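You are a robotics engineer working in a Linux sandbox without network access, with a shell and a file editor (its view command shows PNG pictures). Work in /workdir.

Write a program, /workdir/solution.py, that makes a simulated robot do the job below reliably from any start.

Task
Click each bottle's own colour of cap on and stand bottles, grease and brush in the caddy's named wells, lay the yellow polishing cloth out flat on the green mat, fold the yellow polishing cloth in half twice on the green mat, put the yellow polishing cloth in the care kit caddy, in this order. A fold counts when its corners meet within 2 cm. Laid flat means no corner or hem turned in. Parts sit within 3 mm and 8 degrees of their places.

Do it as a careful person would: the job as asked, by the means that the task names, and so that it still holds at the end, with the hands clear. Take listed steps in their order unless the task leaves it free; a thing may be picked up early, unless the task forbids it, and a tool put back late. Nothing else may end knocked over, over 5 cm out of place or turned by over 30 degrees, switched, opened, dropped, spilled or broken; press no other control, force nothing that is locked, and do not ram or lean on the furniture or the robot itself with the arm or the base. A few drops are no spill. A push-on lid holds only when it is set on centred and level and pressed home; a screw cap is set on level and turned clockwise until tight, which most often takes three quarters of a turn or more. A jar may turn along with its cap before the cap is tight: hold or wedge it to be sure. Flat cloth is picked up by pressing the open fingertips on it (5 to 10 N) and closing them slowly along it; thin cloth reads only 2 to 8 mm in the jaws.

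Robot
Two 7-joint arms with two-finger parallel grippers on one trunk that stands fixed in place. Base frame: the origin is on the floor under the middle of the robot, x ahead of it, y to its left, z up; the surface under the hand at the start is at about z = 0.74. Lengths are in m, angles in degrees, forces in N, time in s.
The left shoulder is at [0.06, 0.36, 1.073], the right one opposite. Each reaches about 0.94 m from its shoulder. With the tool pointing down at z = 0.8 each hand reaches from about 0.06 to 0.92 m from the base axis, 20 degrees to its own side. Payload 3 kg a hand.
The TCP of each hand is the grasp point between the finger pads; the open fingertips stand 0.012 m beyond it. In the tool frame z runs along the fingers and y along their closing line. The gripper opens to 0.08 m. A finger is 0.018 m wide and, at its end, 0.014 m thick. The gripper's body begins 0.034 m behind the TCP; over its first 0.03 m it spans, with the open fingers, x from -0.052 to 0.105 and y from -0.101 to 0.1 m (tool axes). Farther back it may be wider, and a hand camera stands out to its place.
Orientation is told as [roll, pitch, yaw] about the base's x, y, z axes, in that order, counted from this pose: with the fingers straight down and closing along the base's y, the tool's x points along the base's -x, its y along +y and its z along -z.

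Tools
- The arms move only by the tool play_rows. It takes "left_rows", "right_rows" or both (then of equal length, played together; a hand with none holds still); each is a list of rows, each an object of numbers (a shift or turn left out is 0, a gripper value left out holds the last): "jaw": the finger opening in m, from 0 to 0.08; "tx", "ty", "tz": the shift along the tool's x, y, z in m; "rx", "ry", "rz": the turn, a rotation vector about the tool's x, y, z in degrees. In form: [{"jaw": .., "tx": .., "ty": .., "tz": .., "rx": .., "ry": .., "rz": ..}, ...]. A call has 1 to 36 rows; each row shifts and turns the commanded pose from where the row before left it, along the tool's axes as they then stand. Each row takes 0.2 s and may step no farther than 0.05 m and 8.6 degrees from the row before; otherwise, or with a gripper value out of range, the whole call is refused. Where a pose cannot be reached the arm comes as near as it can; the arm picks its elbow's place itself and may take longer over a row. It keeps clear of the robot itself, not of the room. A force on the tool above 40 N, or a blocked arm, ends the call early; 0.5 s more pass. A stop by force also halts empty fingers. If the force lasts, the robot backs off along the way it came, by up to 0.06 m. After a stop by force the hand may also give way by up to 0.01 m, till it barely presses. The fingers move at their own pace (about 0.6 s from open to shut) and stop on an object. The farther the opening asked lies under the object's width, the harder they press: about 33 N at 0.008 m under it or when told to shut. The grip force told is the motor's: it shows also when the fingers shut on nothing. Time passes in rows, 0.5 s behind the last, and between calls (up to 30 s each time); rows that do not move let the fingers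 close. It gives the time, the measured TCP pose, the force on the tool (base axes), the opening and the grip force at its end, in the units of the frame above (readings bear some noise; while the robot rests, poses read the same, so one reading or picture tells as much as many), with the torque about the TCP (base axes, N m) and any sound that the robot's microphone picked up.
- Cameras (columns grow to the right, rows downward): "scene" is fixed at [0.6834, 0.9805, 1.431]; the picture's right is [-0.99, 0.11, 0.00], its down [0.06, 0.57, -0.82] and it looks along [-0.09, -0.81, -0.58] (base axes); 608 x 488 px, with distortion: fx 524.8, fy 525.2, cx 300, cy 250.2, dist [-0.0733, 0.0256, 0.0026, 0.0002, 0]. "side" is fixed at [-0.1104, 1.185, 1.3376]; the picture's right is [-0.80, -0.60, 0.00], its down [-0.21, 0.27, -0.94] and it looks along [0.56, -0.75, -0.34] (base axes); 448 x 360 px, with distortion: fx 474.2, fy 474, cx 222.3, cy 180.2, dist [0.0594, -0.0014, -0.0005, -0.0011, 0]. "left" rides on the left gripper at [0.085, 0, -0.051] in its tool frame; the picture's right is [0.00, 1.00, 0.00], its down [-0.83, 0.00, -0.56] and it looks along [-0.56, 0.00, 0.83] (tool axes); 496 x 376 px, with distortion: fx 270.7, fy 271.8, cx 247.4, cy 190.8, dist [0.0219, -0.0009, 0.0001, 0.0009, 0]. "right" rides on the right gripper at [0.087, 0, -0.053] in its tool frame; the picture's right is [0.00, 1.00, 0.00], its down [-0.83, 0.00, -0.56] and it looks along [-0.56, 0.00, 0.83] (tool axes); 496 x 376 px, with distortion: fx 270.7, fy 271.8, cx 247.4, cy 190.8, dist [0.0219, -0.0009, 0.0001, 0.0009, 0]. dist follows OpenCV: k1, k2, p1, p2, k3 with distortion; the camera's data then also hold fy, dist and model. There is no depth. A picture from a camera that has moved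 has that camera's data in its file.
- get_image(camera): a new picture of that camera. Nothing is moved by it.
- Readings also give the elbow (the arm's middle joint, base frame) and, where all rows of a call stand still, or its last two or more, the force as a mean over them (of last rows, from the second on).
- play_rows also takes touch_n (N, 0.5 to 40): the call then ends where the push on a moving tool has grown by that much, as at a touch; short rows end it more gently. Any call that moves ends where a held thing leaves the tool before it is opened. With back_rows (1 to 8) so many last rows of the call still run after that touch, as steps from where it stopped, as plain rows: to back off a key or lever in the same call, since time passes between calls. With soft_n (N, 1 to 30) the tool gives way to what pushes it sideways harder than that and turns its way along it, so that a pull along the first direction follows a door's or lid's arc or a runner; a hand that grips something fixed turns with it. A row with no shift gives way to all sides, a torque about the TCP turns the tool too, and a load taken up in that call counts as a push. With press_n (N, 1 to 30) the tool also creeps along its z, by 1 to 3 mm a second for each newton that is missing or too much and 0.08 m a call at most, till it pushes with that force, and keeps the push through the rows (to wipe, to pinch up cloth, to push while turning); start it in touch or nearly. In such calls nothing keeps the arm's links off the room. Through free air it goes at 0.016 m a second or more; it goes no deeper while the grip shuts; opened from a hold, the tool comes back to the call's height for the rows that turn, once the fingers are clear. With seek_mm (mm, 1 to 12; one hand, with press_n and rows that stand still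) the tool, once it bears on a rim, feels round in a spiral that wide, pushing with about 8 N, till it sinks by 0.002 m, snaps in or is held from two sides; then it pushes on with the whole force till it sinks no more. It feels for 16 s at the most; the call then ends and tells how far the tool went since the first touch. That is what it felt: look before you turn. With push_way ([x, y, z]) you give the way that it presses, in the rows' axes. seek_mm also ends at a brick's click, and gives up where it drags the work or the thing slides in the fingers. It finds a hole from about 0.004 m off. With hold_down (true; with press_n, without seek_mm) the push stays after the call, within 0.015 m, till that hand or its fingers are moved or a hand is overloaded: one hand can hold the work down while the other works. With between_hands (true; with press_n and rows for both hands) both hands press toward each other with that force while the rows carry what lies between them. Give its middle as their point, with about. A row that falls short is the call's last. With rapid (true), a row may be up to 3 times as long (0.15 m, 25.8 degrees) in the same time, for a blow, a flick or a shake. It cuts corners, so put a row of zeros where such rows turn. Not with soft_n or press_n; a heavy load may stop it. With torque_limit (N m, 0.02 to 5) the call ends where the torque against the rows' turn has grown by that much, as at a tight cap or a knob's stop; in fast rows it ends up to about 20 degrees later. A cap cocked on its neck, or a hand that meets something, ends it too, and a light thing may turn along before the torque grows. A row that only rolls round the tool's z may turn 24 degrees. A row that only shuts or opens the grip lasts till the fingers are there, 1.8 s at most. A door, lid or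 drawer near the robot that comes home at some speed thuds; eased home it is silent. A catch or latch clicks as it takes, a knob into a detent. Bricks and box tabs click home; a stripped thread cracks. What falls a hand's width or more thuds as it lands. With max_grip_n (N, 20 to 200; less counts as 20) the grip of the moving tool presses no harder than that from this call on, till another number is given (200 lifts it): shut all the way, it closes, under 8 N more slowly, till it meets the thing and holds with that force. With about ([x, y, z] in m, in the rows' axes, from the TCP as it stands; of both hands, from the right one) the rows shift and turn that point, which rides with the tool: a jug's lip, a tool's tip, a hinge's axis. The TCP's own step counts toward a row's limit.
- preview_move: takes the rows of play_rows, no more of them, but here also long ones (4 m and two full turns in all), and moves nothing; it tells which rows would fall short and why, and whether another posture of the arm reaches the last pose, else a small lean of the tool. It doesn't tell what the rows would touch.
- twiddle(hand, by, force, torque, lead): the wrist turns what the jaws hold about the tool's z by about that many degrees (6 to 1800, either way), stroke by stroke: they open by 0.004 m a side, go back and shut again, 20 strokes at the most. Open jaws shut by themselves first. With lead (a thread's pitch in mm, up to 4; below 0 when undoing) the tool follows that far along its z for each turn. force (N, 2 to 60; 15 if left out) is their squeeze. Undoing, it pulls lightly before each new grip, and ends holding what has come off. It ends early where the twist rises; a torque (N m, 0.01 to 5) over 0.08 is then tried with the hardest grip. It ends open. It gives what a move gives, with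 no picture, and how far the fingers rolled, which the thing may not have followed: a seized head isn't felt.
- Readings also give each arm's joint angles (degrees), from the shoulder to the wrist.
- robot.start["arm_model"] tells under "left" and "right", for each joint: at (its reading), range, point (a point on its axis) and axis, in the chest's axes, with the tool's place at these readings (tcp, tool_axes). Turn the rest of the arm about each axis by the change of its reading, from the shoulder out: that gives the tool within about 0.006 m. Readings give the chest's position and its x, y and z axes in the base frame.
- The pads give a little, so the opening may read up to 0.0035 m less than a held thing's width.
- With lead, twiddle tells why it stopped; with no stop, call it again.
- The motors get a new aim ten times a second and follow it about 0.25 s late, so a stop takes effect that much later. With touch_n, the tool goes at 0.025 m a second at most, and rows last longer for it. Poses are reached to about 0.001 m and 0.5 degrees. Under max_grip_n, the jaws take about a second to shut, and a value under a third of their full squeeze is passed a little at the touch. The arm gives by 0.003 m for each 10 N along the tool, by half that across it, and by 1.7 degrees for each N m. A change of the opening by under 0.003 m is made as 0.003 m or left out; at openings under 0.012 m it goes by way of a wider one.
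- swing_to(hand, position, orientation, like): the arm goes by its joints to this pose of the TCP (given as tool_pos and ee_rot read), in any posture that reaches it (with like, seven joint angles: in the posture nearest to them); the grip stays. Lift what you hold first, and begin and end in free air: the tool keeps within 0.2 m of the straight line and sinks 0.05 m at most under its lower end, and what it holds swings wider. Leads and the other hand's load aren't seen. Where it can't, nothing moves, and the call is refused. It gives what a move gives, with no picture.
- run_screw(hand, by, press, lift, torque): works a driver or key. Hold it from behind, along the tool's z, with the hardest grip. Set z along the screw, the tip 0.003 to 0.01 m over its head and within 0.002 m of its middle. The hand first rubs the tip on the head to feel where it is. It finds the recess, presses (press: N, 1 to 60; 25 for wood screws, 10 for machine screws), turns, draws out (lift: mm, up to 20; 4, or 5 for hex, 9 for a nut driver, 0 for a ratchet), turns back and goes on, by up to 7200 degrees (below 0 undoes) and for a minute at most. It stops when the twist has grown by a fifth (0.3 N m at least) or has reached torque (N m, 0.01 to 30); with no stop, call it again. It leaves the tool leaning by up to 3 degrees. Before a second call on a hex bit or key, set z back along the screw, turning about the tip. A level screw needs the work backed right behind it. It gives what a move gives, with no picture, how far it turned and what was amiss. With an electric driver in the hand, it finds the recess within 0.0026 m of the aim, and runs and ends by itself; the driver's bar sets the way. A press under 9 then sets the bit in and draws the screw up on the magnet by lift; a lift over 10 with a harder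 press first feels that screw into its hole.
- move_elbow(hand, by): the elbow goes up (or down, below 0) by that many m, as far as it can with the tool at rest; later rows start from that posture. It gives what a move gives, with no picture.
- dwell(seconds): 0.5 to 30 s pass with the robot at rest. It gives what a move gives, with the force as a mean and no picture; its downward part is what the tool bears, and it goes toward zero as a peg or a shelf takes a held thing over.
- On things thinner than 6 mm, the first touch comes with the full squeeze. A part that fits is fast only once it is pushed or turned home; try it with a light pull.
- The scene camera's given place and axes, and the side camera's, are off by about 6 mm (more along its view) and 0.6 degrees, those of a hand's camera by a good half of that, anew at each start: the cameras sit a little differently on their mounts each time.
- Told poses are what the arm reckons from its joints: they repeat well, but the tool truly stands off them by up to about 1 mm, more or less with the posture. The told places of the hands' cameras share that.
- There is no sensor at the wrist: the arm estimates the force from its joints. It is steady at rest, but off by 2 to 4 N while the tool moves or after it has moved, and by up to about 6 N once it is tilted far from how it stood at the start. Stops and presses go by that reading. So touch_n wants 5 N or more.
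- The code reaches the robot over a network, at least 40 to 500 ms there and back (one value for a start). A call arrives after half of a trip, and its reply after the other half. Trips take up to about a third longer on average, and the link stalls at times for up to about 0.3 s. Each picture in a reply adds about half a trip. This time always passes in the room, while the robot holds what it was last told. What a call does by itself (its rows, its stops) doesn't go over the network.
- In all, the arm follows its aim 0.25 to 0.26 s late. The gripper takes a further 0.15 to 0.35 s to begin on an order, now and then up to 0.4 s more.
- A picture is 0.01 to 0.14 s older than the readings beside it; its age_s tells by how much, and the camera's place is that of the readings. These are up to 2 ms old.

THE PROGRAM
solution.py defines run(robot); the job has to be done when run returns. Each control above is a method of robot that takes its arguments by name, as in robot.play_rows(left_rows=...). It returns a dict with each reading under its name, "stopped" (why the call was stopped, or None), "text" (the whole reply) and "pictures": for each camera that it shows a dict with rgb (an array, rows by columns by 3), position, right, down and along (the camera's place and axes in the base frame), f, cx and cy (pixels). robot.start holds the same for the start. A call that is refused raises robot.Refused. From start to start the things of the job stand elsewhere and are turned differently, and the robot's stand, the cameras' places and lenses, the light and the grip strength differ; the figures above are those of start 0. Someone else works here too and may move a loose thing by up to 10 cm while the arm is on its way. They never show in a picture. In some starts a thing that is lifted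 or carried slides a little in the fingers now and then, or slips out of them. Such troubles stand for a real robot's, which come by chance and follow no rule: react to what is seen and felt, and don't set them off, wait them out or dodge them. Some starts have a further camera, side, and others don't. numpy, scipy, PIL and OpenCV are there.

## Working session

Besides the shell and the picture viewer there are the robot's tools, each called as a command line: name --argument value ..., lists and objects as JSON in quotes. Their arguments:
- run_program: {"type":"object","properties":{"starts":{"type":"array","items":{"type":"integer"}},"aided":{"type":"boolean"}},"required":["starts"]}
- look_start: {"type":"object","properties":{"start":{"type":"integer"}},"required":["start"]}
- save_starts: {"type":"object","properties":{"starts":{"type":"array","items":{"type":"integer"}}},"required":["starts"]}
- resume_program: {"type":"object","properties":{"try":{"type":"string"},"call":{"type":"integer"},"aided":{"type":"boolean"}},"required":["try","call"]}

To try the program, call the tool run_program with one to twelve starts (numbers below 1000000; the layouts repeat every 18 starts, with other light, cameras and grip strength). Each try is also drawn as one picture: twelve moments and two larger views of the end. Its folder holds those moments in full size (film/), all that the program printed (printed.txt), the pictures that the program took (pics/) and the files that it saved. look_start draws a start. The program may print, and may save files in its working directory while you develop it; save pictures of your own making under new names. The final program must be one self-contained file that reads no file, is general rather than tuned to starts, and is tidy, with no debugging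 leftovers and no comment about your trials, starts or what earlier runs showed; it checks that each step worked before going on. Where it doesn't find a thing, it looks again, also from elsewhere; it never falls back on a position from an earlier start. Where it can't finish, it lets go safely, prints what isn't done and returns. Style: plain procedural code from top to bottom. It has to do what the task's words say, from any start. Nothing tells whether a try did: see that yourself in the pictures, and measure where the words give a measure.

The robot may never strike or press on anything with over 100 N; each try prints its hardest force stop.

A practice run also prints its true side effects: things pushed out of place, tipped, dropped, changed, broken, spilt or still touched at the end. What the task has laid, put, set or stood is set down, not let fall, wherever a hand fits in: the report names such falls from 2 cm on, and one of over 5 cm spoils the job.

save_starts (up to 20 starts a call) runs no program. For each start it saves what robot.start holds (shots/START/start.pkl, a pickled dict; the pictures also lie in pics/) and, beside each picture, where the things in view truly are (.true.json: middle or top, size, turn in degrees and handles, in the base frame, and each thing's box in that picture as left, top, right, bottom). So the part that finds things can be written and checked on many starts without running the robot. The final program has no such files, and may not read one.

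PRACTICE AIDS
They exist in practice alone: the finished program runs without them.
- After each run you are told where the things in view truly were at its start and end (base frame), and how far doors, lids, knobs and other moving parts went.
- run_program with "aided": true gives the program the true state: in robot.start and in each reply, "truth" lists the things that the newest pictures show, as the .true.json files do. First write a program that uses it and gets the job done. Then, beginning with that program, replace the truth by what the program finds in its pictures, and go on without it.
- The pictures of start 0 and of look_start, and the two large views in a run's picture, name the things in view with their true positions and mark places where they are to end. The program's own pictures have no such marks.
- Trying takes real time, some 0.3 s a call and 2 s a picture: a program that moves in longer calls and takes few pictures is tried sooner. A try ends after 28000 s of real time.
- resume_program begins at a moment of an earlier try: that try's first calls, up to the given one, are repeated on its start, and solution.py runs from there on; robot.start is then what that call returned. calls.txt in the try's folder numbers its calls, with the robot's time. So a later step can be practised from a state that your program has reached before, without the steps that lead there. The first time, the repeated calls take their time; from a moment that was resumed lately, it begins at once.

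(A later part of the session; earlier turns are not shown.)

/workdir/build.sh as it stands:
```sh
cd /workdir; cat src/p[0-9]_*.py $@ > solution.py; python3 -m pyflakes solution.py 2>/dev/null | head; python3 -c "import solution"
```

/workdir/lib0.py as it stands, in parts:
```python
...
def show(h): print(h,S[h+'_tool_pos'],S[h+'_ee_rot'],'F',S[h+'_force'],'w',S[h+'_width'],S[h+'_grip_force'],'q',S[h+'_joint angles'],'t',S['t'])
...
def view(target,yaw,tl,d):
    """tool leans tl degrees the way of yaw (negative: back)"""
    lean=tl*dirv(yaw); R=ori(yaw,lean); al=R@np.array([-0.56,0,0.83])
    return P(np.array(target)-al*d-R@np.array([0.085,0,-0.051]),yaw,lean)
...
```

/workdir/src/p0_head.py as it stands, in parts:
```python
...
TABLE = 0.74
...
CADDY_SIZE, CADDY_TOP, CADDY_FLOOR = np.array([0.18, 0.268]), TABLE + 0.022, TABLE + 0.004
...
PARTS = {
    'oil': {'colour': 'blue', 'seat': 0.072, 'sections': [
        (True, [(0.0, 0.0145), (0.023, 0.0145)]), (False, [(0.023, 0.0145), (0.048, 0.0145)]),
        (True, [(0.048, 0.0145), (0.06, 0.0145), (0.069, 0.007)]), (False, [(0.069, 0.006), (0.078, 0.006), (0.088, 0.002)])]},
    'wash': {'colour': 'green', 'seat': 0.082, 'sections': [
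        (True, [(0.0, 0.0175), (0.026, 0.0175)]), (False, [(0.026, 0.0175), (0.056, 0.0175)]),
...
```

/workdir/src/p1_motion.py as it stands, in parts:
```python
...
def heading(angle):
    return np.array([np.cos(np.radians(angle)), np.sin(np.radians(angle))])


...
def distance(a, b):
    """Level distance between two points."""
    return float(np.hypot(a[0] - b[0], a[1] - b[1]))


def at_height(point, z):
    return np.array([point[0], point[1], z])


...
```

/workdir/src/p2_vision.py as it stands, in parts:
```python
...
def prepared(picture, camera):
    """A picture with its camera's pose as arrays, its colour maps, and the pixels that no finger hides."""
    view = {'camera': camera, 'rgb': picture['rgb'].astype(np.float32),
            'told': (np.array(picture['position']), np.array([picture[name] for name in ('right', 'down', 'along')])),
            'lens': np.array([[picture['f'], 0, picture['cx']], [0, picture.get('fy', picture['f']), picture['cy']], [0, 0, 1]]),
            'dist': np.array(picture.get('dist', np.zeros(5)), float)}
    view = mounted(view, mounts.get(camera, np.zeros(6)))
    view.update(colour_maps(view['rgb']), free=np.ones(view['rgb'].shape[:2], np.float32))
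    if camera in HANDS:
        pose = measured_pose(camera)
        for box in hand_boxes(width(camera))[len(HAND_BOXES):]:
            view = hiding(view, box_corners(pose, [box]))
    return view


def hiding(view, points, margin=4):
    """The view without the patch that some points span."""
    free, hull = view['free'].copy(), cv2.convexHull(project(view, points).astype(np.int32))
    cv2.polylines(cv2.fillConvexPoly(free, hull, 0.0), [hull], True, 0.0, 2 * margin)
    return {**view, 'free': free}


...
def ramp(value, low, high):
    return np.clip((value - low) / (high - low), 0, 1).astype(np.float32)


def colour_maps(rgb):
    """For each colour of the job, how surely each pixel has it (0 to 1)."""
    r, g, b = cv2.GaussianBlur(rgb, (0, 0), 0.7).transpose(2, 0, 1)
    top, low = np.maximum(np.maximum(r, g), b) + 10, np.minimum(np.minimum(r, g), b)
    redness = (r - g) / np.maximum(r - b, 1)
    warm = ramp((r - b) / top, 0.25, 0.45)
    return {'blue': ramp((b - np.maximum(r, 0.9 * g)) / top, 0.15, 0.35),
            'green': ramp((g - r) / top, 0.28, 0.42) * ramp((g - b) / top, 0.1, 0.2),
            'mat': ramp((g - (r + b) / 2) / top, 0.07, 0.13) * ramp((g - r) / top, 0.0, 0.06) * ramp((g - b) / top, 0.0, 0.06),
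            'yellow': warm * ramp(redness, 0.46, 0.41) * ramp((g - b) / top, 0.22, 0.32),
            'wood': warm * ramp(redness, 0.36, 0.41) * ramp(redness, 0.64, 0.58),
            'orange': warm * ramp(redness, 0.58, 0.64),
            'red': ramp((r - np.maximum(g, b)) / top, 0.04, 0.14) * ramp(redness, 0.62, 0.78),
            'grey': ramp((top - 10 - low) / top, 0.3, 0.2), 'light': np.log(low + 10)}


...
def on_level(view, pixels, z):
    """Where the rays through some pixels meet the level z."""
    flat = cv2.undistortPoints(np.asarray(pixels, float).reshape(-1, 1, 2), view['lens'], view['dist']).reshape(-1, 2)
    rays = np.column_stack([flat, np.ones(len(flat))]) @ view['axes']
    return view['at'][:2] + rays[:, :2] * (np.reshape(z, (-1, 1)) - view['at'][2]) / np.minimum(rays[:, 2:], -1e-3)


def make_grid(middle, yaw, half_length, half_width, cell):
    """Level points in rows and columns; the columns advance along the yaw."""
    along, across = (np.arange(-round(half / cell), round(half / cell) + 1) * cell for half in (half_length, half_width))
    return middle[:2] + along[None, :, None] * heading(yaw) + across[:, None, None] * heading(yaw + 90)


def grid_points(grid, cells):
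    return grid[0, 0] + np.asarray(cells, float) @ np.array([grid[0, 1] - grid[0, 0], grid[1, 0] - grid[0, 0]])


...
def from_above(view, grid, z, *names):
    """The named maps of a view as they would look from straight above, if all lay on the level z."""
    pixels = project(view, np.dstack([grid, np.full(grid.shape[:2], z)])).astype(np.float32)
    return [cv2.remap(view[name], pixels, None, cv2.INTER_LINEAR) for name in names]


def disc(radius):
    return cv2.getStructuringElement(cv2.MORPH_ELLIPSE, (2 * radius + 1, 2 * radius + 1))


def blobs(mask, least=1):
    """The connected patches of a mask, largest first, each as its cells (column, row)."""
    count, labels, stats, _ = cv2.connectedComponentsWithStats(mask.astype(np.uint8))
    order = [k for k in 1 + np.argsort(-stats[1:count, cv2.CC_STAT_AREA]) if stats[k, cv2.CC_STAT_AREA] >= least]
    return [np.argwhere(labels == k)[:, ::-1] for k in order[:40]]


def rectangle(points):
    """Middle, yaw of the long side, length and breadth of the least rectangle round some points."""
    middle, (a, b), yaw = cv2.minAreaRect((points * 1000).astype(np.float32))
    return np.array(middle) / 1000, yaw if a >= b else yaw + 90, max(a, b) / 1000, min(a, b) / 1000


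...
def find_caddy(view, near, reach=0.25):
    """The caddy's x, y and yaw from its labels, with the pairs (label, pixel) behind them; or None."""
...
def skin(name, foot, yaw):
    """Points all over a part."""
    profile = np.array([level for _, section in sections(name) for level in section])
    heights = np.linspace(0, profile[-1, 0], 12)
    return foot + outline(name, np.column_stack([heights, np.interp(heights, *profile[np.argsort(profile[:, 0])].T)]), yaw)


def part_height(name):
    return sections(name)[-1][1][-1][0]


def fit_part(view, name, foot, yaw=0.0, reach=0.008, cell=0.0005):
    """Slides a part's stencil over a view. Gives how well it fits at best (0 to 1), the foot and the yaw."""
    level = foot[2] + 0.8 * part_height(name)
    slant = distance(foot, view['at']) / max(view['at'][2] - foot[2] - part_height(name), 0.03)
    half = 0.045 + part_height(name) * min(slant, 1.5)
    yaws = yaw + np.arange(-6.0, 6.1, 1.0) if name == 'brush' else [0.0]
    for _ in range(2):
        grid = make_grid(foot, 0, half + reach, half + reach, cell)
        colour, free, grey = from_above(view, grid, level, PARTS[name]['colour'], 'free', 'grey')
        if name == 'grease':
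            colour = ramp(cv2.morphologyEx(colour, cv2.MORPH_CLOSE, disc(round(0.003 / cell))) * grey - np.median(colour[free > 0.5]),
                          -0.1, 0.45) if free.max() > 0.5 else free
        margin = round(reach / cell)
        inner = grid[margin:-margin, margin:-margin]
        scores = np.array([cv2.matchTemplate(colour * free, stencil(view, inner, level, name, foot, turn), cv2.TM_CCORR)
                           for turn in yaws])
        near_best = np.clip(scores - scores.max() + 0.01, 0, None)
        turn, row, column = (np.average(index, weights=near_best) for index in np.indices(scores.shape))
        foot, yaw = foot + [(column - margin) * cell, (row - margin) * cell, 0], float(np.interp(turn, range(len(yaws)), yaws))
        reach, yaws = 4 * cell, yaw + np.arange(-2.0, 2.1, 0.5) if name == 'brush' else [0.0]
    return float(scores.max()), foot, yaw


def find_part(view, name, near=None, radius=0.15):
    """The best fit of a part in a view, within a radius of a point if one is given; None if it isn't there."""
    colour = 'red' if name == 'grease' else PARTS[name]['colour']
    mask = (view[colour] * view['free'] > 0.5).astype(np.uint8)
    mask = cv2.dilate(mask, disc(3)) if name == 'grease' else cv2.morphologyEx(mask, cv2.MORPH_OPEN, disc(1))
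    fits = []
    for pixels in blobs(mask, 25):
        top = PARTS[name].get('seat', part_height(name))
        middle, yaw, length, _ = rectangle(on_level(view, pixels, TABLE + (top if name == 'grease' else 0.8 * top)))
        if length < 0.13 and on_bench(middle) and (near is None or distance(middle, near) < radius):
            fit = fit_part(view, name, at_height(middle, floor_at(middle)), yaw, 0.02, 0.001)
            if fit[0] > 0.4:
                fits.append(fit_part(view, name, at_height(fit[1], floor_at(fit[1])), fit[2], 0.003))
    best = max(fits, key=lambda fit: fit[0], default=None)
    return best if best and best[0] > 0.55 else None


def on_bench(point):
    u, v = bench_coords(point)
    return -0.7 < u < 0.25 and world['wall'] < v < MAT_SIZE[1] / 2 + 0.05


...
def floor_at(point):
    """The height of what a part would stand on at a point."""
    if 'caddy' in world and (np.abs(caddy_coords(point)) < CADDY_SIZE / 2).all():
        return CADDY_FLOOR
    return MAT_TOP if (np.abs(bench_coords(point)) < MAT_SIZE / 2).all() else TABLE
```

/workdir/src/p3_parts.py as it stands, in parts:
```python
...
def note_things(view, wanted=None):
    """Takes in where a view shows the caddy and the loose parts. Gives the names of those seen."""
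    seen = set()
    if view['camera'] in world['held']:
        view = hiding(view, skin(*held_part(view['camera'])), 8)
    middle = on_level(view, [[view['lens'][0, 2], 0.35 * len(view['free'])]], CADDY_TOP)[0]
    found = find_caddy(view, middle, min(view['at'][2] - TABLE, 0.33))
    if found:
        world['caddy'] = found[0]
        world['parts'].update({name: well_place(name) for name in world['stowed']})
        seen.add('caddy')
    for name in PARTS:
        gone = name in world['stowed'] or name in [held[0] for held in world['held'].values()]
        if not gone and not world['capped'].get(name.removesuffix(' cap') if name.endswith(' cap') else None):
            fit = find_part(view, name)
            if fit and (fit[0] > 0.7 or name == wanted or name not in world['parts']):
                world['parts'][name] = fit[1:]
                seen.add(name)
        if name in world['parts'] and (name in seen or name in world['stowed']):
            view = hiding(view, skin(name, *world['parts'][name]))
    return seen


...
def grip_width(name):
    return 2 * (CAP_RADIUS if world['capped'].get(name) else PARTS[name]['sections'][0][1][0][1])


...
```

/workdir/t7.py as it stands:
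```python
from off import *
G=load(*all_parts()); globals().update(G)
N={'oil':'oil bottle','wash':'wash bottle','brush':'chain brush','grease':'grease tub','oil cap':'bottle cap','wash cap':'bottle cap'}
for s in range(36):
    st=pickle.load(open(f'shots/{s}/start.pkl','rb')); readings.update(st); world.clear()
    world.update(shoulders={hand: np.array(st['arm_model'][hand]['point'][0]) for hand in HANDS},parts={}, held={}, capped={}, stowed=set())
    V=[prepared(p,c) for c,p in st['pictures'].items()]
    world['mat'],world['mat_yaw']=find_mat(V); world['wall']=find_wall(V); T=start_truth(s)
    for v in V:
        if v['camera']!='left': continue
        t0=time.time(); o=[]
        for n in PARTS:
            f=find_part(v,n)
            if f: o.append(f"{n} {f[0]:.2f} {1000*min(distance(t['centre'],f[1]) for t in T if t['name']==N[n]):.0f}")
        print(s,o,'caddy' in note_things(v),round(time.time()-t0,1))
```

View /workdir/v/a.png

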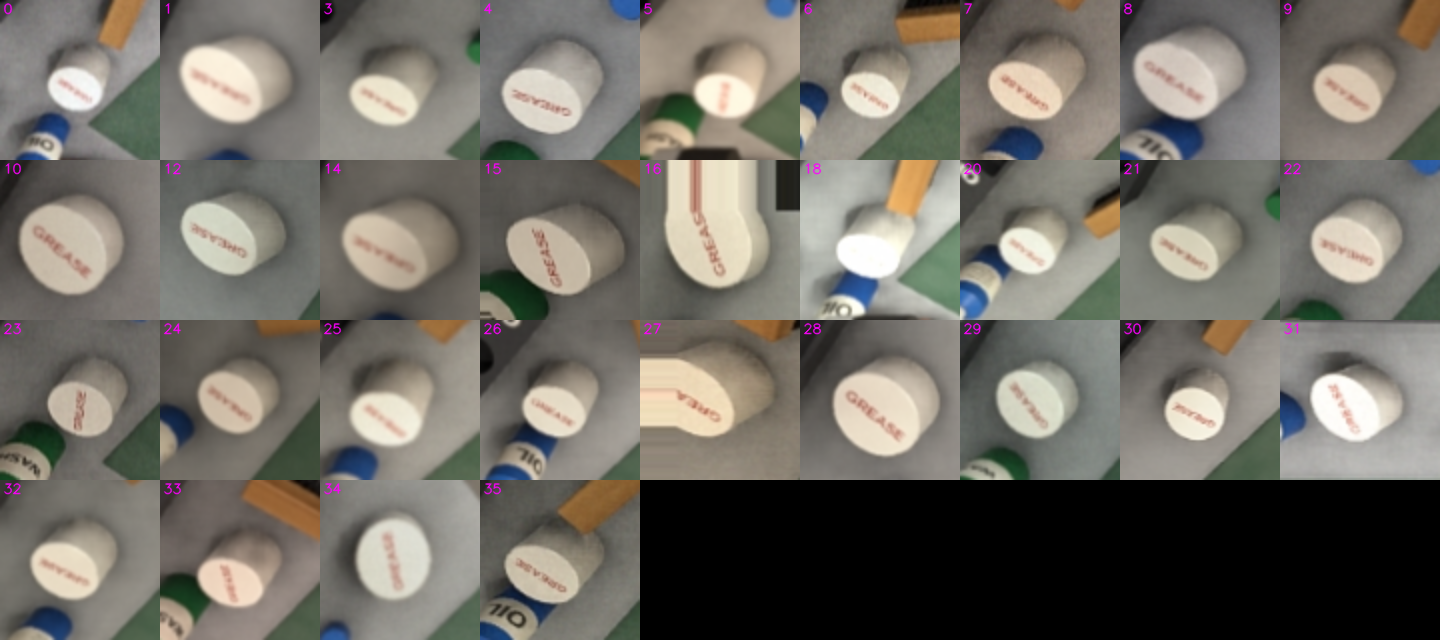

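```bash
cd /workdir; python3 - <<'E'
s=open('src/p2_vision.py').read()
s=s.replace("'rgb': picture['rgb'].astype(np.float32),","'rgb': balanced(picture['rgb'].astype(np.float32)),")
s=s.replace('''def colour_maps(rgb):''','''def balanced(rgb):
    """The picture without the colour cast that its grey things show."""
    pixels = rgb[::4, ::4].reshape(-1, 3)
    top = pixels.max(axis=1)
    grey = (top > 50) & (top < 240) & (pixels.min(axis=1) > 0.68 * top) & (pixels @ [-0.5, 1, -0.5] < 0.07 * top)
    if grey.sum() < 200:
        return rgb
    return rgb / np.median(pixels[grey] / pixels[grey].mean(axis=1, keepdims=True), axis=0)


def colour_maps(rgb):''')
s=s.replace("'green': ramp((g - r) / top, 0.28, 0.42) * ramp((g - b) / top, 0.1, 0.2),","'green': ramp((g - (r + b) / 2) / top, 0.235, 0.3) * ramp((g - np.maximum(r, b)) / top, 0.1, 0.2),")
s=s.replace("""            'red': ramp((r - np.maximum(g, b)) / top, 0.04, 0.14) * ramp(redness, 0.62, 0.78),
""","")
s=s.replace("""            colour = ramp(cv2.morphologyEx(colour, cv2.MORPH_CLOSE, disc(round(0.003 / cell))) * grey - np.median(colour[free > 0.5]),
                          -0.1, 0.45) if free.max() > 0.5 else free
""","""            colour = cv2.morphologyEx(colour, cv2.MORPH_CLOSE, disc(round(0.003 / cell)))
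            lid = np.percentile(colour[np.linalg.norm(grid - foot[:2], axis=2) < 0.015], 60)
            colour = ramp(colour - lid, -0.3, -0.1) * cv2.dilate(grey, disc(round(0.002 / cell)))
""")
s=s.replace("""    colour = 'red' if name == 'grease' else PARTS[name]['colour']
    mask = (view[colour] * view['free'] > 0.5).astype(np.uint8)
    mask = cv2.dilate(mask, disc(3)) if name == 'grease' else cv2.morphologyEx(mask, cv2.MORPH_OPEN, disc(1))
""","""    colour = view[PARTS[name]['colour']]
    if name == 'grease':
        size = round(min(0.028 * view['lens'][0, 0] / (view['at'][2] - TABLE - 0.04), 60))
        colour = cv2.morphologyEx(cv2.morphologyEx(colour, cv2.MORPH_CLOSE, disc(size // 8)), cv2.MORPH_OPEN, disc(size // 3))
        colour = cv2.morphologyEx(colour, cv2.MORPH_TOPHAT, np.ones((2 * size, 2 * size), np.uint8)) > 0.17
    mask = cv2.morphologyEx((colour * view['free'] > 0.5).astype(np.uint8), cv2.MORPH_OPEN, disc(1))
""")
s=s.replace('''def find_part(view, name, near=None, radius=0.15):
    """The best fit of a part in a view, within a radius of a point if one is given; None if it isn't there."""''','''def find_part(view, name):
    """The best fit of a part in a view; None if it isn't there."""''')
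s=s.replace(" and (near is None or distance(middle, near) < radius)","")
open('src/p2_vision.py','w').write(s)
s=open('t7.py').read()
s=s.replace("            if f: o.append","            if f: v=hiding(v,skin(n,*f[1:])); o.append")
open('t7.py','w').write(s)
E
python3 t7.py; bash build.sh src/dev.py
```

```text
0 ['oil 0.85 4', 'wash 0.74 5', 'oil cap 0.84 3', 'wash cap 0.67 4', 'brush 0.83 2', 'grease 0.71 427'] True 1.7
1 ['oil 0.82 1', 'brush 0.76 3', 'grease 0.62 230'] False 0.8
2 ['brush 0.90 4', 'grease 0.60 62'] False 0.6
3 ['oil 0.81 4', 'wash 0.78 3', 'wash cap 0.55 5', 'brush 0.89 10', 'grease 0.63 466'] False 1.6
4 ['oil 0.64 15', 'wash 0.77 10', 'oil cap 0.89 2', 'brush 0.92 1', 'grease 0.72 449'] False 2.0
5 ['oil 0.76 11', 'oil cap 0.83 7', 'wash cap 0.63 5', 'brush 0.85 6', 'grease 0.66 169'] True 1.1
6 ['oil 0.81 6', 'wash 0.65 11', 'oil cap 0.86 1', 'wash cap 0.87 2', 'brush 0.88 2', 'grease 0.63 443'] True 1.5
7 ['oil 0.84 2', 'oil cap 0.88 2', 'wash cap 0.80 1', 'brush 0.90 3', 'grease 0.64 214'] False 1.5
8 ['oil 0.84 5', 'oil cap 0.90 5', 'wash cap 0.62 6', 'brush 0.91 6', 'grease 0.69 471'] False 1.5
9 ['oil 0.83 6', 'wash 0.60 10', 'oil cap 0.89 3', 'wash cap 0.76 3', 'brush 0.89 2', 'grease 0.62 232'] False 1.8
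10 ['oil 0.83 7', 'wash 0.72 9', 'oil cap 0.88 3', 'wash cap 0.82 4', 'grease 0.96 2'] False 1.5
11 ['wash cap 0.80 6', 'grease 0.71 376'] False 0.9
12 ['wash cap 0.83 5', 'brush 0.76 3', 'grease 0.97 5'] False 1.0
13 ['oil cap 0.86 4', 'wash cap 0.77 3', 'grease 0.64 217'] False 0.6
14 ['oil 0.85 3', 'brush 0.86 3', 'grease 0.63 465'] False 1.3
15 ['brush 0.89 6'] False 0.8
16 ['oil 0.70 1', 'wash 0.84 2', 'oil cap 0.89 2', 'wash cap 0.80 3', 'grease 0.81 1'] False 1.5
17 ['oil cap 0.91 4', 'wash cap 0.86 4', 'brush 0.90 4', 'grease 0.61 273'] False 1.1
18 ['wash 0.80 3', 'oil cap 0.87 2', 'wash cap 0.78 2', 'brush 0.87 2', 'grease 0.71 445'] True 1.0
19 ['grease 0.67 375'] False 1.2
20 ['oil 0.80 7', 'wash 0.80 8', 'oil cap 0.85 2', 'wash cap 0.72 3', 'brush 0.86 3', 'grease 0.62 212'] True 1.2
21 ['oil 0.77 1', 'wash 0.79 2', 'brush 0.88 1', 'grease 0.59 211'] False 1.3
22 ['oil 0.83 5', 'wash 0.81 2', 'oil cap 0.88 1', 'brush 0.91 1', 'grease 0.62 455'] False 1.8
23 ['oil 0.85 7', 'wash 0.81 6', 'oil cap 0.88 7', 'wash cap 0.64 5', 'brush 0.89 6', 'grease 0.70 439'] False 2.1
24 ['oil 0.81 3', 'wash 0.78 3', 'oil cap 0.81 4', 'brush 0.91 5', 'grease 0.59 206'] False 1.4
25 ['wash 0.58 14', 'oil cap 0.86 1', 'wash cap 0.72 1', 'brush 0.91 3', 'grease 0.64 216'] True 1.0
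26 ['oil 0.82 1', 'wash 0.80 1', 'oil cap 0.86 2', 'wash cap 0.74 5', 'brush 0.87 3', 'grease 0.73 462'] True 1.5
27 ['brush 0.93 8', 'grease 0.70 6'] False 1.4
28 ['oil 0.86 3', 'oil cap 0.88 5', 'wash cap 0.79 4', 'grease 0.69 463'] False 1.6
29 ['oil 0.81 4', 'wash 0.80 3', 'wash cap 0.81 1', 'grease 0.95 2'] False 1.2
30 ['oil 0.84 5', 'wash 0.65 6', 'oil cap 0.85 4', 'wash cap 0.71 4', 'brush 0.90 3', 'grease 0.70 457'] True 1.3
31 ['oil 0.82 4', 'oil cap 0.82 1', 'wash cap 0.76 1', 'brush 0.67 0', 'grease 0.62 212'] False 0.9
32 ['oil 0.78 6', 'wash 0.75 9', 'oil cap 0.88 3', 'wash cap 0.89 5', 'brush 0.91 3', 'grease 0.73 466'] False 1.3
33 ['wash 0.78 10', 'oil cap 0.87 5', 'wash cap 0.85 4', 'brush 0.92 5', 'grease 0.64 198'] False 1.1
34 ['oil 0.77 7', 'wash 0.77 6', 'oil cap 0.85 5', 'wash cap 0.74 4', 'brush 0.77 6', 'grease 0.72 496'] True 1.4
35 ['oil 0.73 7', 'wash 0.69 7', 'oil cap 0.89 3', 'wash cap 0.86 2', 'brush 0.92 2', 'grease 0.71 247'] False 1.1
```

```bash
cd /workdir; python3 - <<'E'
s=open('src/p2_vision.py').read()
a=s.index("def find_part("); b=s.index("def on_bench(")
s=s[:a]+'''def view_middle(view):
    """The point of the bench in the middle of what a hand's camera sees past the fingers."""
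    return on_level(view, [[view['lens'][0, 2], 0.35 * len(view['free'])]], TABLE)[0]


def bright_discs(view, radius, z):
    """The middles of the few patches on a level that are brighter than their surroundings on all sides."""
    grid = make_grid(view_middle(view), 0, 0.35, 0.35, 0.002)
    light, free, grey = from_above(view, grid, z, 'light', 'free', 'grey')
    light = cv2.GaussianBlur(cv2.morphologyEx(light, cv2.MORPH_CLOSE, disc(1)), (0, 0), 1.0)
    inner, outer = ([np.roll(light, np.round(ring / 0.002 * heading(angle)).astype(int), (0, 1)) for angle in range(0, 360, 30)]
                    for ring in (radius - 0.005, radius + 0.005))
    contrast = np.sort(np.min(inner, axis=0) - outer, axis=0)[2] * free * grey
    return [grid_points(grid, cells.mean(axis=0)) for cells in blobs(contrast > 0.06)[:4]]


def find_part(view, name):
    """The best fit of a part in a view; None if it isn't there."""
    if name == 'grease':
        guesses = [(middle, 0.0) for middle in bright_discs(view, grip_width(name) / 2, TABLE + part_height(name))]
    else:
        mask = cv2.morphologyEx((view[PARTS[name]['colour']] * view['free'] > 0.5).astype(np.uint8), cv2.MORPH_OPEN, disc(1))
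        level = TABLE + 0.8 * PARTS[name].get('seat', part_height(name))
        boxes = [rectangle(on_level(view, pixels, level)) for pixels in blobs(mask, 25)]
        guesses = [(middle, yaw) for middle, yaw, length, _ in boxes if length < 0.13]
    fits = [fit_part(view, name, at_height(middle, floor_at(middle)), yaw, 0.02, 0.001) for middle, yaw in guesses if on_bench(middle)]
    fits = [fit_part(view, name, at_height(foot, floor_at(foot)), yaw, 0.003) for score, foot, yaw in fits if score > 0.4]
    best = max(fits, key=lambda fit: fit[0], default=None)
    return best if best and best[0] > (0.75 if name == 'grease' else 0.55) else None


'''+s[b:]
open('src/p2_vision.py','w').write(s)
s=open('src/p3_parts.py').read()
s=s.replace("""    middle = on_level(view, [[view['lens'][0, 2], 0.35 * len(view['free'])]], CADDY_TOP)[0]
    found = find_caddy(view, middle,""","""    found = find_caddy(view, view_middle(view),""")
open('src/p3_parts.py','w').write(s)
E
python3 t7.py | sed 's/\[.*\(grease[^]]*\)\]/\1/' | cut -c1-60 | paste - - ; bash build.sh src/dev.py
```

```text
0 grease 0.93 5' True 1.1	1 grease 0.96 2' False 0.5
2 ['brush 0.90 4'] False 0.3	3 grease 0.95 6' False 0.8
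4 grease 0.97 5' False 1.0	5 grease 0.95 10' True 0.5
6 grease 0.96 2' True 1.0	7 grease 0.96 4' False 1.1
8 grease 0.92 6' False 0.8	9 grease 0.96 2' False 1.0
10 grease 0.96 2' False 0.7	11 ['wash cap 0.80 6'] False 0.5
12 grease 0.97 4' False 0.4	13 ['oil cap 0.86 4', 'wash cap 0.77 3'] False 0.4
14 grease 0.94 3' False 0.9	15 grease 0.96 6' False 0.5
16 ['oil 0.70 1', 'wash 0.84 2', 'oil cap 0.89 2', 'wash cap	17 grease 0.76 4' False 0.5
18 grease 0.85 1' True 0.7	19 [] False 0.8
20 grease 0.81 2' True 0.6	21 grease 0.97 1' False 0.6
22 grease 0.97 1' False 0.9	23 grease 0.95 9' False 1.2
24 grease 0.96 4' False 0.5	25 grease 0.94 4' True 0.6
26 grease 0.78 5' True 0.9	27 ['brush 0.93 8'] False 0.6
28 grease 0.95 6' False 1.2	29 grease 0.95 2' False 0.5
30 grease 0.96 3' True 0.8	31 grease 0.97 1' False 0.5
32 grease 0.96 2' False 0.9	33 grease 0.90 6' False 0.7
34 grease 0.96 4' True 0.7	35 ['oil 0.73 7', 'wash 0.69 7', 'oil cap 0.89 3', 'wash cap
```

run_program --starts '[1,4,7,8,13,16]' --aided true

```text
start 1: the program ran to its end; ended at 254 s after 122 calls; force stops 0; side effects: none; picture: runs/012_start1/film.png
truly, at the start (base frame, m): oil bottle middle [0.608, 0.11, 0.784], turned -133.0 degrees; wash bottle middle [0.654, 0.0, 0.789], turned 94.0 degrees; grease tub middle [0.544, 0.149, 0.759], turned -122.0 degrees; chain brush middle [0.477, 0.229, 0.758], turned -60.0 degrees; bottle cap middle [0.408, 0.288, 0.75], turned -146.0 degrees; bottle cap middle [0.438, 0.323, 0.75], turned 42.0 degrees; yellow polishing cloth middle [0.632, -0.114, 0.755], its own corners [[0.617, -0.138, 0.741], [0.556, -0.068, 0.741], [0.617, -0.172, 0.759], [0.7, -0.228, 0.741]], 28% lying open; green mat top [0.709, 0.38, 0.742],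 turned 135.0 degrees; care kit caddy top [0.377, 0.121, 0.744], turned -135.0 degrees; care kit caddy middle [0.408, 0.09, 0.751], turned -135.0 degrees; orange t-shirt middle [0.799, 0.089, 0.762], its own corners (two of the hem, then the upper outer ends) [[0.818, 0.141, 0.743], [0.8, 0.082, 0.742], [0.732, 0.11, 0.741], [0.911, 0.039, 0.741]], the middle of its top edge [0.792, 0.032, 0.742], 22% lying open
truly, at the end (base frame, m): oil bottle middle [0.608, 0.11, 0.784], turned -133.0 degrees; wash bottle middle [0.654, 0.0, 0.789], turned 94.0 degrees; grease tub middle [0.544, 0.149, 0.759], turned -122.0 degrees; chain brush middle [0.477, 0.229, 0.758], turned -60.0 degrees; bottle cap middle [0.408, 0.288, 0.75], turned -146.0 degrees; bottle cap middle [0.438, 0.323, 0.75], turned 42.0 degrees; yellow polishing cloth middle [0.632, -0.114, 0.755], its own corners [[0.617, -0.138, 0.741], [0.556, -0.068, 0.741], [0.617, -0.172, 0.759], [0.7, -0.228, 0.741]], 28% lying open; green mat top [0.709, 0.38, 0.742], turned 135.0 degrees; care kit caddy top [0.377, 0.121, 0.744], turned -135.0 degrees; orange t-shirt middle [0.799, 0.089, 0.762], its own corners (two of the hem, then the upper outer ends) [[0.818, 0.141, 0.743], [0.8, 0.082, 0.742], [0.732, 0.11, 0.741], [0.911, 0.039, 0.741]], the middle of its top edge [0.792, 0.032, 0.742], 22% lying open; folded orange t-shirt middle [0.94, 0.648, 0.792], turned -135.0 degrees; care kit caddy middle [0.408, 0.09, 0.751], turned -135.0 degrees; folded orange t-shirt middle [0.949, 0.638, 0.771], turned -134.0 degrees; folded orange t-shirt middle [0.945, 0.646, 0.75], turned -136.0 degrees
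n.py", line 1089, in run
    try: _run(r)
         ~~~~^^^
  File "solution.py", line 1042, in run
    persist(search, 'caddy', *PARTS)
    ~~~~~~~^^^^^^^^^^^^^^^^^^^^^^^^^
  File "solution.py", line 1030, in persist
    raise Trouble('it failed five times')
<run_path>.Trouble: it failed five times

start 4: the program ran to its end; ended at 243 s after 133 calls; force stops 0; side effects: none; picture: runs/012_start4/film.png
truly, at the start (base frame, m): oil bottle middle [0.797, -0.101, 0.784], turned -41.0 degrees; wash bottle middle [0.719, 0.009, 0.789], turned 12.0 degrees; grease tub middle [0.65, 0.063, 0.759], turned -115.0 degrees; chain brush middle [0.55, 0.169, 0.758], turned -133.0 degrees; bottle cap middle [0.602, 0.113, 0.75], turned -6.0 degrees; bottle cap middle [0.472, 0.238, 0.75], turned 24.0 degrees; yellow polishing cloth middle [0.673, -0.162, 0.756], its own corners [[0.66, -0.191, 0.741], [0.603, -0.105, 0.741], [0.601, -0.195, 0.776], [0.763, -0.276, 0.744]], 27% lying open; green mat top [0.78, 0.309, 0.742], turned 135.0 degrees; care kit caddy top [0.448, 0.05, 0.744], turned -135.0 degrees; care kit caddy middle [0.479, 0.019, 0.751], turned -135.0 degrees; orange t-shirt middle [0.87, 0.019, 0.762], its own corners (two of the hem, then the upper outer ends) [[0.889, 0.071, 0.743], [0.871, 0.012, 0.742], [0.803, 0.039, 0.741], [0.982, -0.032, 0.741]], the middle of its top edge [0.862, -0.038, 0.742], 22% lying open
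truly, at the end (base frame, m): oil bottle middle [0.797, -0.101, 0.784], turned -41.0 degrees; wash bottle middle [0.719, 0.009, 0.789], turned 12.0 degrees; grease tub middle [0.65, 0.063, 0.759], turned -115.0 degrees; chain brush middle [0.55, 0.169, 0.758], turned -133.0 degrees; bottle cap middle [0.602, 0.113, 0.75], turned -6.0 degrees; bottle cap middle [0.472, 0.238, 0.75], turned 24.0 degrees; yellow polishing cloth middle [0.673, -0.162, 0.756], its own corners [[0.66, -0.191, 0.741], [0.603, -0.105, 0.741], [0.601, -0.195, 0.776], [0.763, -0.276, 0.744]], 27% lying open; green mat top [0.78, 0.309, 0.742], turned 135.0 degrees; care kit caddy top [0.448, 0.05, 0.744], turned -135.0 degrees; orange t-shirt middle [0.87, 0.019, 0.762], its own corners (two of the hem, then the upper outer ends) [[0.889, 0.071, 0.743], [0.871, 0.012, 0.742], [0.803, 0.039, 0.741], [0.982, -0.032, 0.741]], the middle of its top edge [0.862, -0.038, 0.742], 22% lying open; care kit caddy middle [0.479, 0.019, 0.751], turned -135.0 degrees; folded orange t-shirt middle [1.011, 0.577, 0.792], turned -135.0 degrees; folded orange t-shirt middle [1.02, 0.567, 0.771], turned -134.0 degrees; folded orange t-shirt middle [1.016, 0.576, 0.75], turned -136.0 degrees
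n.py", line 1089, in run
    try: _run(r)
         ~~~~^^^
  File "solution.py", line 1042, in run
    persist(search, 'caddy', *PARTS)
    ~~~~~~~^^^^^^^^^^^^^^^^^^^^^^^^^
  File "solution.py", line 1030, in persist
    raise Trouble('it failed five times')
<run_path>.Trouble: it failed five times

start 7: the program ran to its end; ended at 100 s after 65 calls; force stops 0; side effects: none; picture: runs/012_start7/film.png
truly, at the start (base frame, m): oil bottle middle [0.652, 0.134, 0.784], turned 133.0 degrees; wash bottle middle [0.695, 0.043, 0.789], turned 23.0 degrees; grease tub middle [0.584, 0.177, 0.759], turned -141.0 degrees; chain brush middle [0.506, 0.232, 0.758], turned -135.0 degrees; bottle cap middle [0.546, 0.283, 0.75], turned -92.0 degrees; bottle cap middle [0.485, 0.319, 0.75], turned -60.0 degrees; yellow polishing cloth middle [0.647, -0.129, 0.755], its own corners [[0.639, -0.154, 0.741], [0.584, -0.071, 0.741], [0.601, -0.197, 0.752], [0.744, -0.243, 0.741]], 30% lying open; green mat top [0.744, 0.415, 0.742], turned 135.0 degrees; care kit caddy top [0.413, 0.156, 0.744], turned -135.0 degrees; care kit caddy middle [0.443, 0.125, 0.751], turned -135.0 degrees; orange t-shirt middle [0.834, 0.125, 0.762], its own corners (two of the hem, then the upper outer ends) [[0.854, 0.177, 0.743], [0.836, 0.118, 0.742], [0.768, 0.145, 0.741], [0.947, 0.074, 0.741]], the middle of its top edge [0.827, 0.068, 0.742], 22% lying open
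truly, at the end (base frame, m): oil bottle middle [0.654, 0.137, 0.784], turned 133.0 degrees; wash bottle middle [0.696, 0.043, 0.789], turned 23.0 degrees; grease tub middle [0.584, 0.177, 0.759], turned -141.0 degrees; chain brush middle [0.506, 0.232, 0.758], turned -135.0 degrees; bottle cap middle [0.654, 0.137, 0.822], turned -92.0 degrees; bottle cap middle [0.696, 0.043, 0.832], turned -80.0 degrees; yellow polishing cloth middle [0.647, -0.129, 0.755], its own corners [[0.639, -0.154, 0.741], [0.584, -0.071, 0.741], [0.601, -0.197, 0.752], [0.744, -0.243, 0.741]], 30% lying open; green mat top [0.744, 0.415, 0.742], turned 135.0 degrees; care kit caddy top [0.413, 0.156, 0.744], turned -135.0 degrees; orange t-shirt middle [0.834, 0.125, 0.762], its own corners (two of the hem, then the upper outer ends) [[0.854, 0.177, 0.743], [0.836, 0.118, 0.742], [0.768, 0.145, 0.741], [0.947, 0.074, 0.741]], the middle of its top edge [0.827, 0.068, 0.742], 22% lying open; care kit caddy middle [0.443, 0.125, 0.751], turned -135.0 degrees
"solution.py", line 1089, in run
    try: _run(r)
         ~~~~^^^
  File "solution.py", line 1046, in run
    persist(stand_in_well, name)
    ~~~~~~~^^^^^^^^^^^^^^^^^^^^^
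  File "solution.py", line 1030, in persist
    raise Trouble('it failed five times')
<run_path>.Trouble: it failed five times

start 8: the program ran to its end; ended at 664 s after 357 calls; force stops 0; side effects: none; picture: runs/012_start8/film.png
truly, at the start (base frame, m): oil bottle middle [0.642, 0.052, 0.784], turned -144.0 degrees; wash bottle middle [0.589, -0.037, 0.789], turned 43.0 degrees; grease tub middle [0.595, 0.087, 0.759], turned 49.0 degrees; chain brush middle [0.538, 0.159, 0.758], turned 99.0 degrees; bottle cap middle [0.506, 0.215, 0.75], turned -51.0 degrees; bottle cap middle [0.685, -0.041, 0.75], turned -105.0 degrees; yellow polishing cloth middle [0.689, -0.172, 0.754], its own corners [[0.671, -0.208, 0.741], [0.602, -0.151, 0.742], [0.738, -0.158, 0.76], [0.832, -0.204, 0.741]], 23% lying open; green mat top [0.744, 0.345, 0.742], turned 135.0 degrees; care kit caddy top [0.413, 0.085, 0.744], turned -135.0 degrees; care kit caddy middle [0.443, 0.054, 0.751], turned -135.0 degrees; orange t-shirt middle [0.834, 0.054, 0.762], its own corners (two of the hem, then the upper outer ends) [[0.854, 0.106, 0.743], [0.836, 0.047, 0.742], [0.768, 0.075, 0.741], [0.947, 0.004, 0.741]], the middle of its top edge [0.827, -0.003, 0.742], 22% lying open
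truly, at the end (base frame, m): oil bottle middle [0.642, 0.053, 0.784], turned -144.0 degrees; wash bottle middle [0.59, -0.037, 0.789], turned 43.0 degrees; grease tub middle [0.595, 0.087, 0.759], turned 49.0 degrees; chain brush middle [0.522, 0.196, 0.758], turned 140.0 degrees; bottle cap middle [0.642, 0.053, 0.822], turned -81.0 degrees; bottle cap middle [0.59, -0.037, 0.832], turned -45.0 degrees; yellow polishing cloth middle [0.689, -0.172, 0.754], its own corners [[0.671, -0.208, 0.741], [0.602, -0.151, 0.742], [0.738, -0.158, 0.76], [0.832, -0.204, 0.741]], 23% lying open; green mat top [0.744, 0.345, 0.742], turned 135.0 degrees; care kit caddy top [0.413, 0.085, 0.744], turned -135.0 degrees; care kit caddy middle [0.443, 0.054, 0.751], turned -135.0 degrees; orange t-shirt middle [0.834, 0.054, 0.762], its own corners (two of the hem, then the upper outer ends) [[0.854, 0.106, 0.743], [0.836, 0.047, 0.742], [0.768, 0.075, 0.741], [0.947, 0.004, 0.741]], the middle of its top edge [0.827, -0.003, 0.742], 22% lying open
"solution.py", line 1089, in run
    try: _run(r)
         ~~~~^^^
  File "solution.py", line 1046, in run
    persist(stand_in_well, name)
    ~~~~~~~^^^^^^^^^^^^^^^^^^^^^
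  File "solution.py", line 1030, in persist
    raise Trouble('it failed five times')
<run_path>.Trouble: it failed five times

start 13: the program ran to its end; ended at 663 s after 424 calls; force stops 0; side effects: none; picture: runs/012_start13/film.png
truly, at the start (base frame, m): oil bottle middle [0.501, -0.307, 0.784], turned -174.0 degrees; wash bottle middle [0.473, -0.364, 0.789], turned -130.0 degrees; grease tub middle [0.489, -0.241, 0.759], turned -170.0 degrees; chain brush middle [0.474, -0.086, 0.758], turned 170.0 degrees; bottle cap middle [0.519, -0.046, 0.75], turned -172.0 degrees; bottle cap middle [0.519, -0.176, 0.75], turned 72.0 degrees; yellow polishing cloth middle [0.362, -0.442, 0.755], its own corners [[0.345, -0.456, 0.741], [0.361, -0.363, 0.741], [0.28, -0.47, 0.767], [0.361, -0.592, 0.741]], 29% lying open; green mat top [0.77, -0.182, 0.742], turned 90.0 degrees; care kit caddy top [0.352, -0.131, 0.744], turned -180.0 degrees; orange t-shirt middle [0.628, -0.452, 0.762], its own corners (two of the hem, then the upper outer ends) [[0.679, -0.428, 0.743], [0.624, -0.458, 0.742], [0.596, -0.39, 0.741], [0.672, -0.567, 0.741]], the middle of its top edge [0.583, -0.487, 0.742], 22% lying open; care kit caddy middle [0.352, -0.175, 0.751], turned -180.0 degrees
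truly, at the end (base frame, m): oil bottle middle [0.503, -0.307, 0.784], turned -174.0 degrees; wash bottle middle [0.473, -0.364, 0.789], turned -130.0 degrees; grease tub middle [0.489, -0.241, 0.759], turned -170.0 degrees; chain brush middle [0.474, -0.086, 0.758], turned 170.0 degrees; bottle cap middle [0.503, -0.307, 0.822], turned 168.0 degrees; bottle cap middle [0.519, -0.176, 0.75], turned 72.0 degrees; yellow polishing cloth middle [0.362, -0.442, 0.755], its own corners [[0.345, -0.456, 0.741], [0.361, -0.363, 0.741], [0.28, -0.47, 0.767], [0.361, -0.592, 0.741]], 29% lying open; green mat top [0.77, -0.182, 0.742], turned 90.0 degrees; care kit caddy top [0.352, -0.131, 0.744], turned -180.0 degrees; care kit caddy middle [0.352, -0.175, 0.751], turned -180.0 degrees; orange t-shirt middle [0.628, -0.452, 0.762], its own corners (two of the hem, then the upper outer ends) [[0.679, -0.428, 0.743], [0.624, -0.458, 0.742], [0.596, -0.39, 0.741], [0.672, -0.567, 0.741]], the middle of its top edge [0.583, -0.487, 0.742], 22% lying open
ile "solution.py", line 1089, in run
    try: _run(r)
         ~~~~^^^
  File "solution.py", line 1044, in run
    persist(click_cap, bottle)
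    ~~~~~~~^^^^^^^^^^^^^^^^^^^
  File "solution.py", line 1030, in persist
    raise Trouble('it failed five times')
<run_path>.Trouble: it failed five times

start 16: the program ran to its end; ended at 443 s after 221 calls; force stops 1, the hardest at 40 N; side effects: none; picture: runs/012_start16/film.png
truly, at the start (base frame, m): oil bottle middle [0.609, 0.075, 0.784], turned -149.0 degrees; wash bottle middle [0.523, 0.15, 0.789], turned 133.0 degrees; grease tub middle [0.424, 0.278, 0.759], turned -166.0 degrees; chain brush middle [0.678, 0.017, 0.758], turned -40.0 degrees; bottle cap middle [0.476, 0.24, 0.75], turned 32.0 degrees; bottle cap middle [0.556, 0.2, 0.75], turned -88.0 degrees; yellow polishing cloth middle [0.63, -0.16, 0.756], its own corners [[0.623, -0.192, 0.741], [0.558, -0.119, 0.741], [0.647, -0.189, 0.778], [0.729, -0.263, 0.741]], 26% lying open; green mat top [0.709, 0.38, 0.742], turned 135.0 degrees; care kit caddy top [0.377, 0.121, 0.744], turned -135.0 degrees; care kit caddy middle [0.408, 0.09, 0.751], turned -135.0 degrees
truly, at the end (base frame, m): oil bottle middle [0.575, 0.261, 0.786], turned -139.0 degrees; wash bottle middle [0.503, 0.359, 0.791], turned 153.0 degrees; grease tub middle [0.424, 0.278, 0.759], turned -166.0 degrees; chain brush middle [0.565, -0.016, 0.75], turned -46.0 degrees; bottle cap middle [0.575, 0.261, 0.824], turned 39.0 degrees; bottle cap middle [0.503, 0.359, 0.834], turned -77.0 degrees; yellow polishing cloth middle [0.63, -0.16, 0.756], its own corners [[0.623, -0.192, 0.741], [0.558, -0.119, 0.741], [0.647, -0.189, 0.778], [0.729, -0.263, 0.741]], 26% lying open; green mat top [0.709, 0.38, 0.742], turned 135.0 degrees; care kit caddy top [0.377, 0.121, 0.744],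 turned -135.0 degrees; care kit caddy middle [0.408, 0.09, 0.751], turned -135.0 degrees; orange t-shirt middle [0.799, 0.089, 0.762], its own corners (two of the hem, then the upper outer ends) [[0.818, 0.141, 0.743], [0.8, 0.082, 0.742], [0.732, 0.11, 0.741], [0.911, 0.039, 0.741]], the middle of its top edge [0.792, 0.032, 0.742], 22% lying open
"solution.py", line 1089, in run
    try: _run(r)
         ~~~~^^^
  File "solution.py", line 1046, in run
    persist(stand_in_well, name)
    ~~~~~~~^^^^^^^^^^^^^^^^^^^^^
  File "solution.py", line 1030, in persist
    raise Trouble('it failed five times')
<run_path>.Trouble: it failed five times
```

```bash
cd /workdir; grep -H -E "Trying|Trouble|Error|Could" runs/011_*/out.txt | cut -c1-200
```

```text
grep: runs/011_*/out.txt: No such file or directory
```

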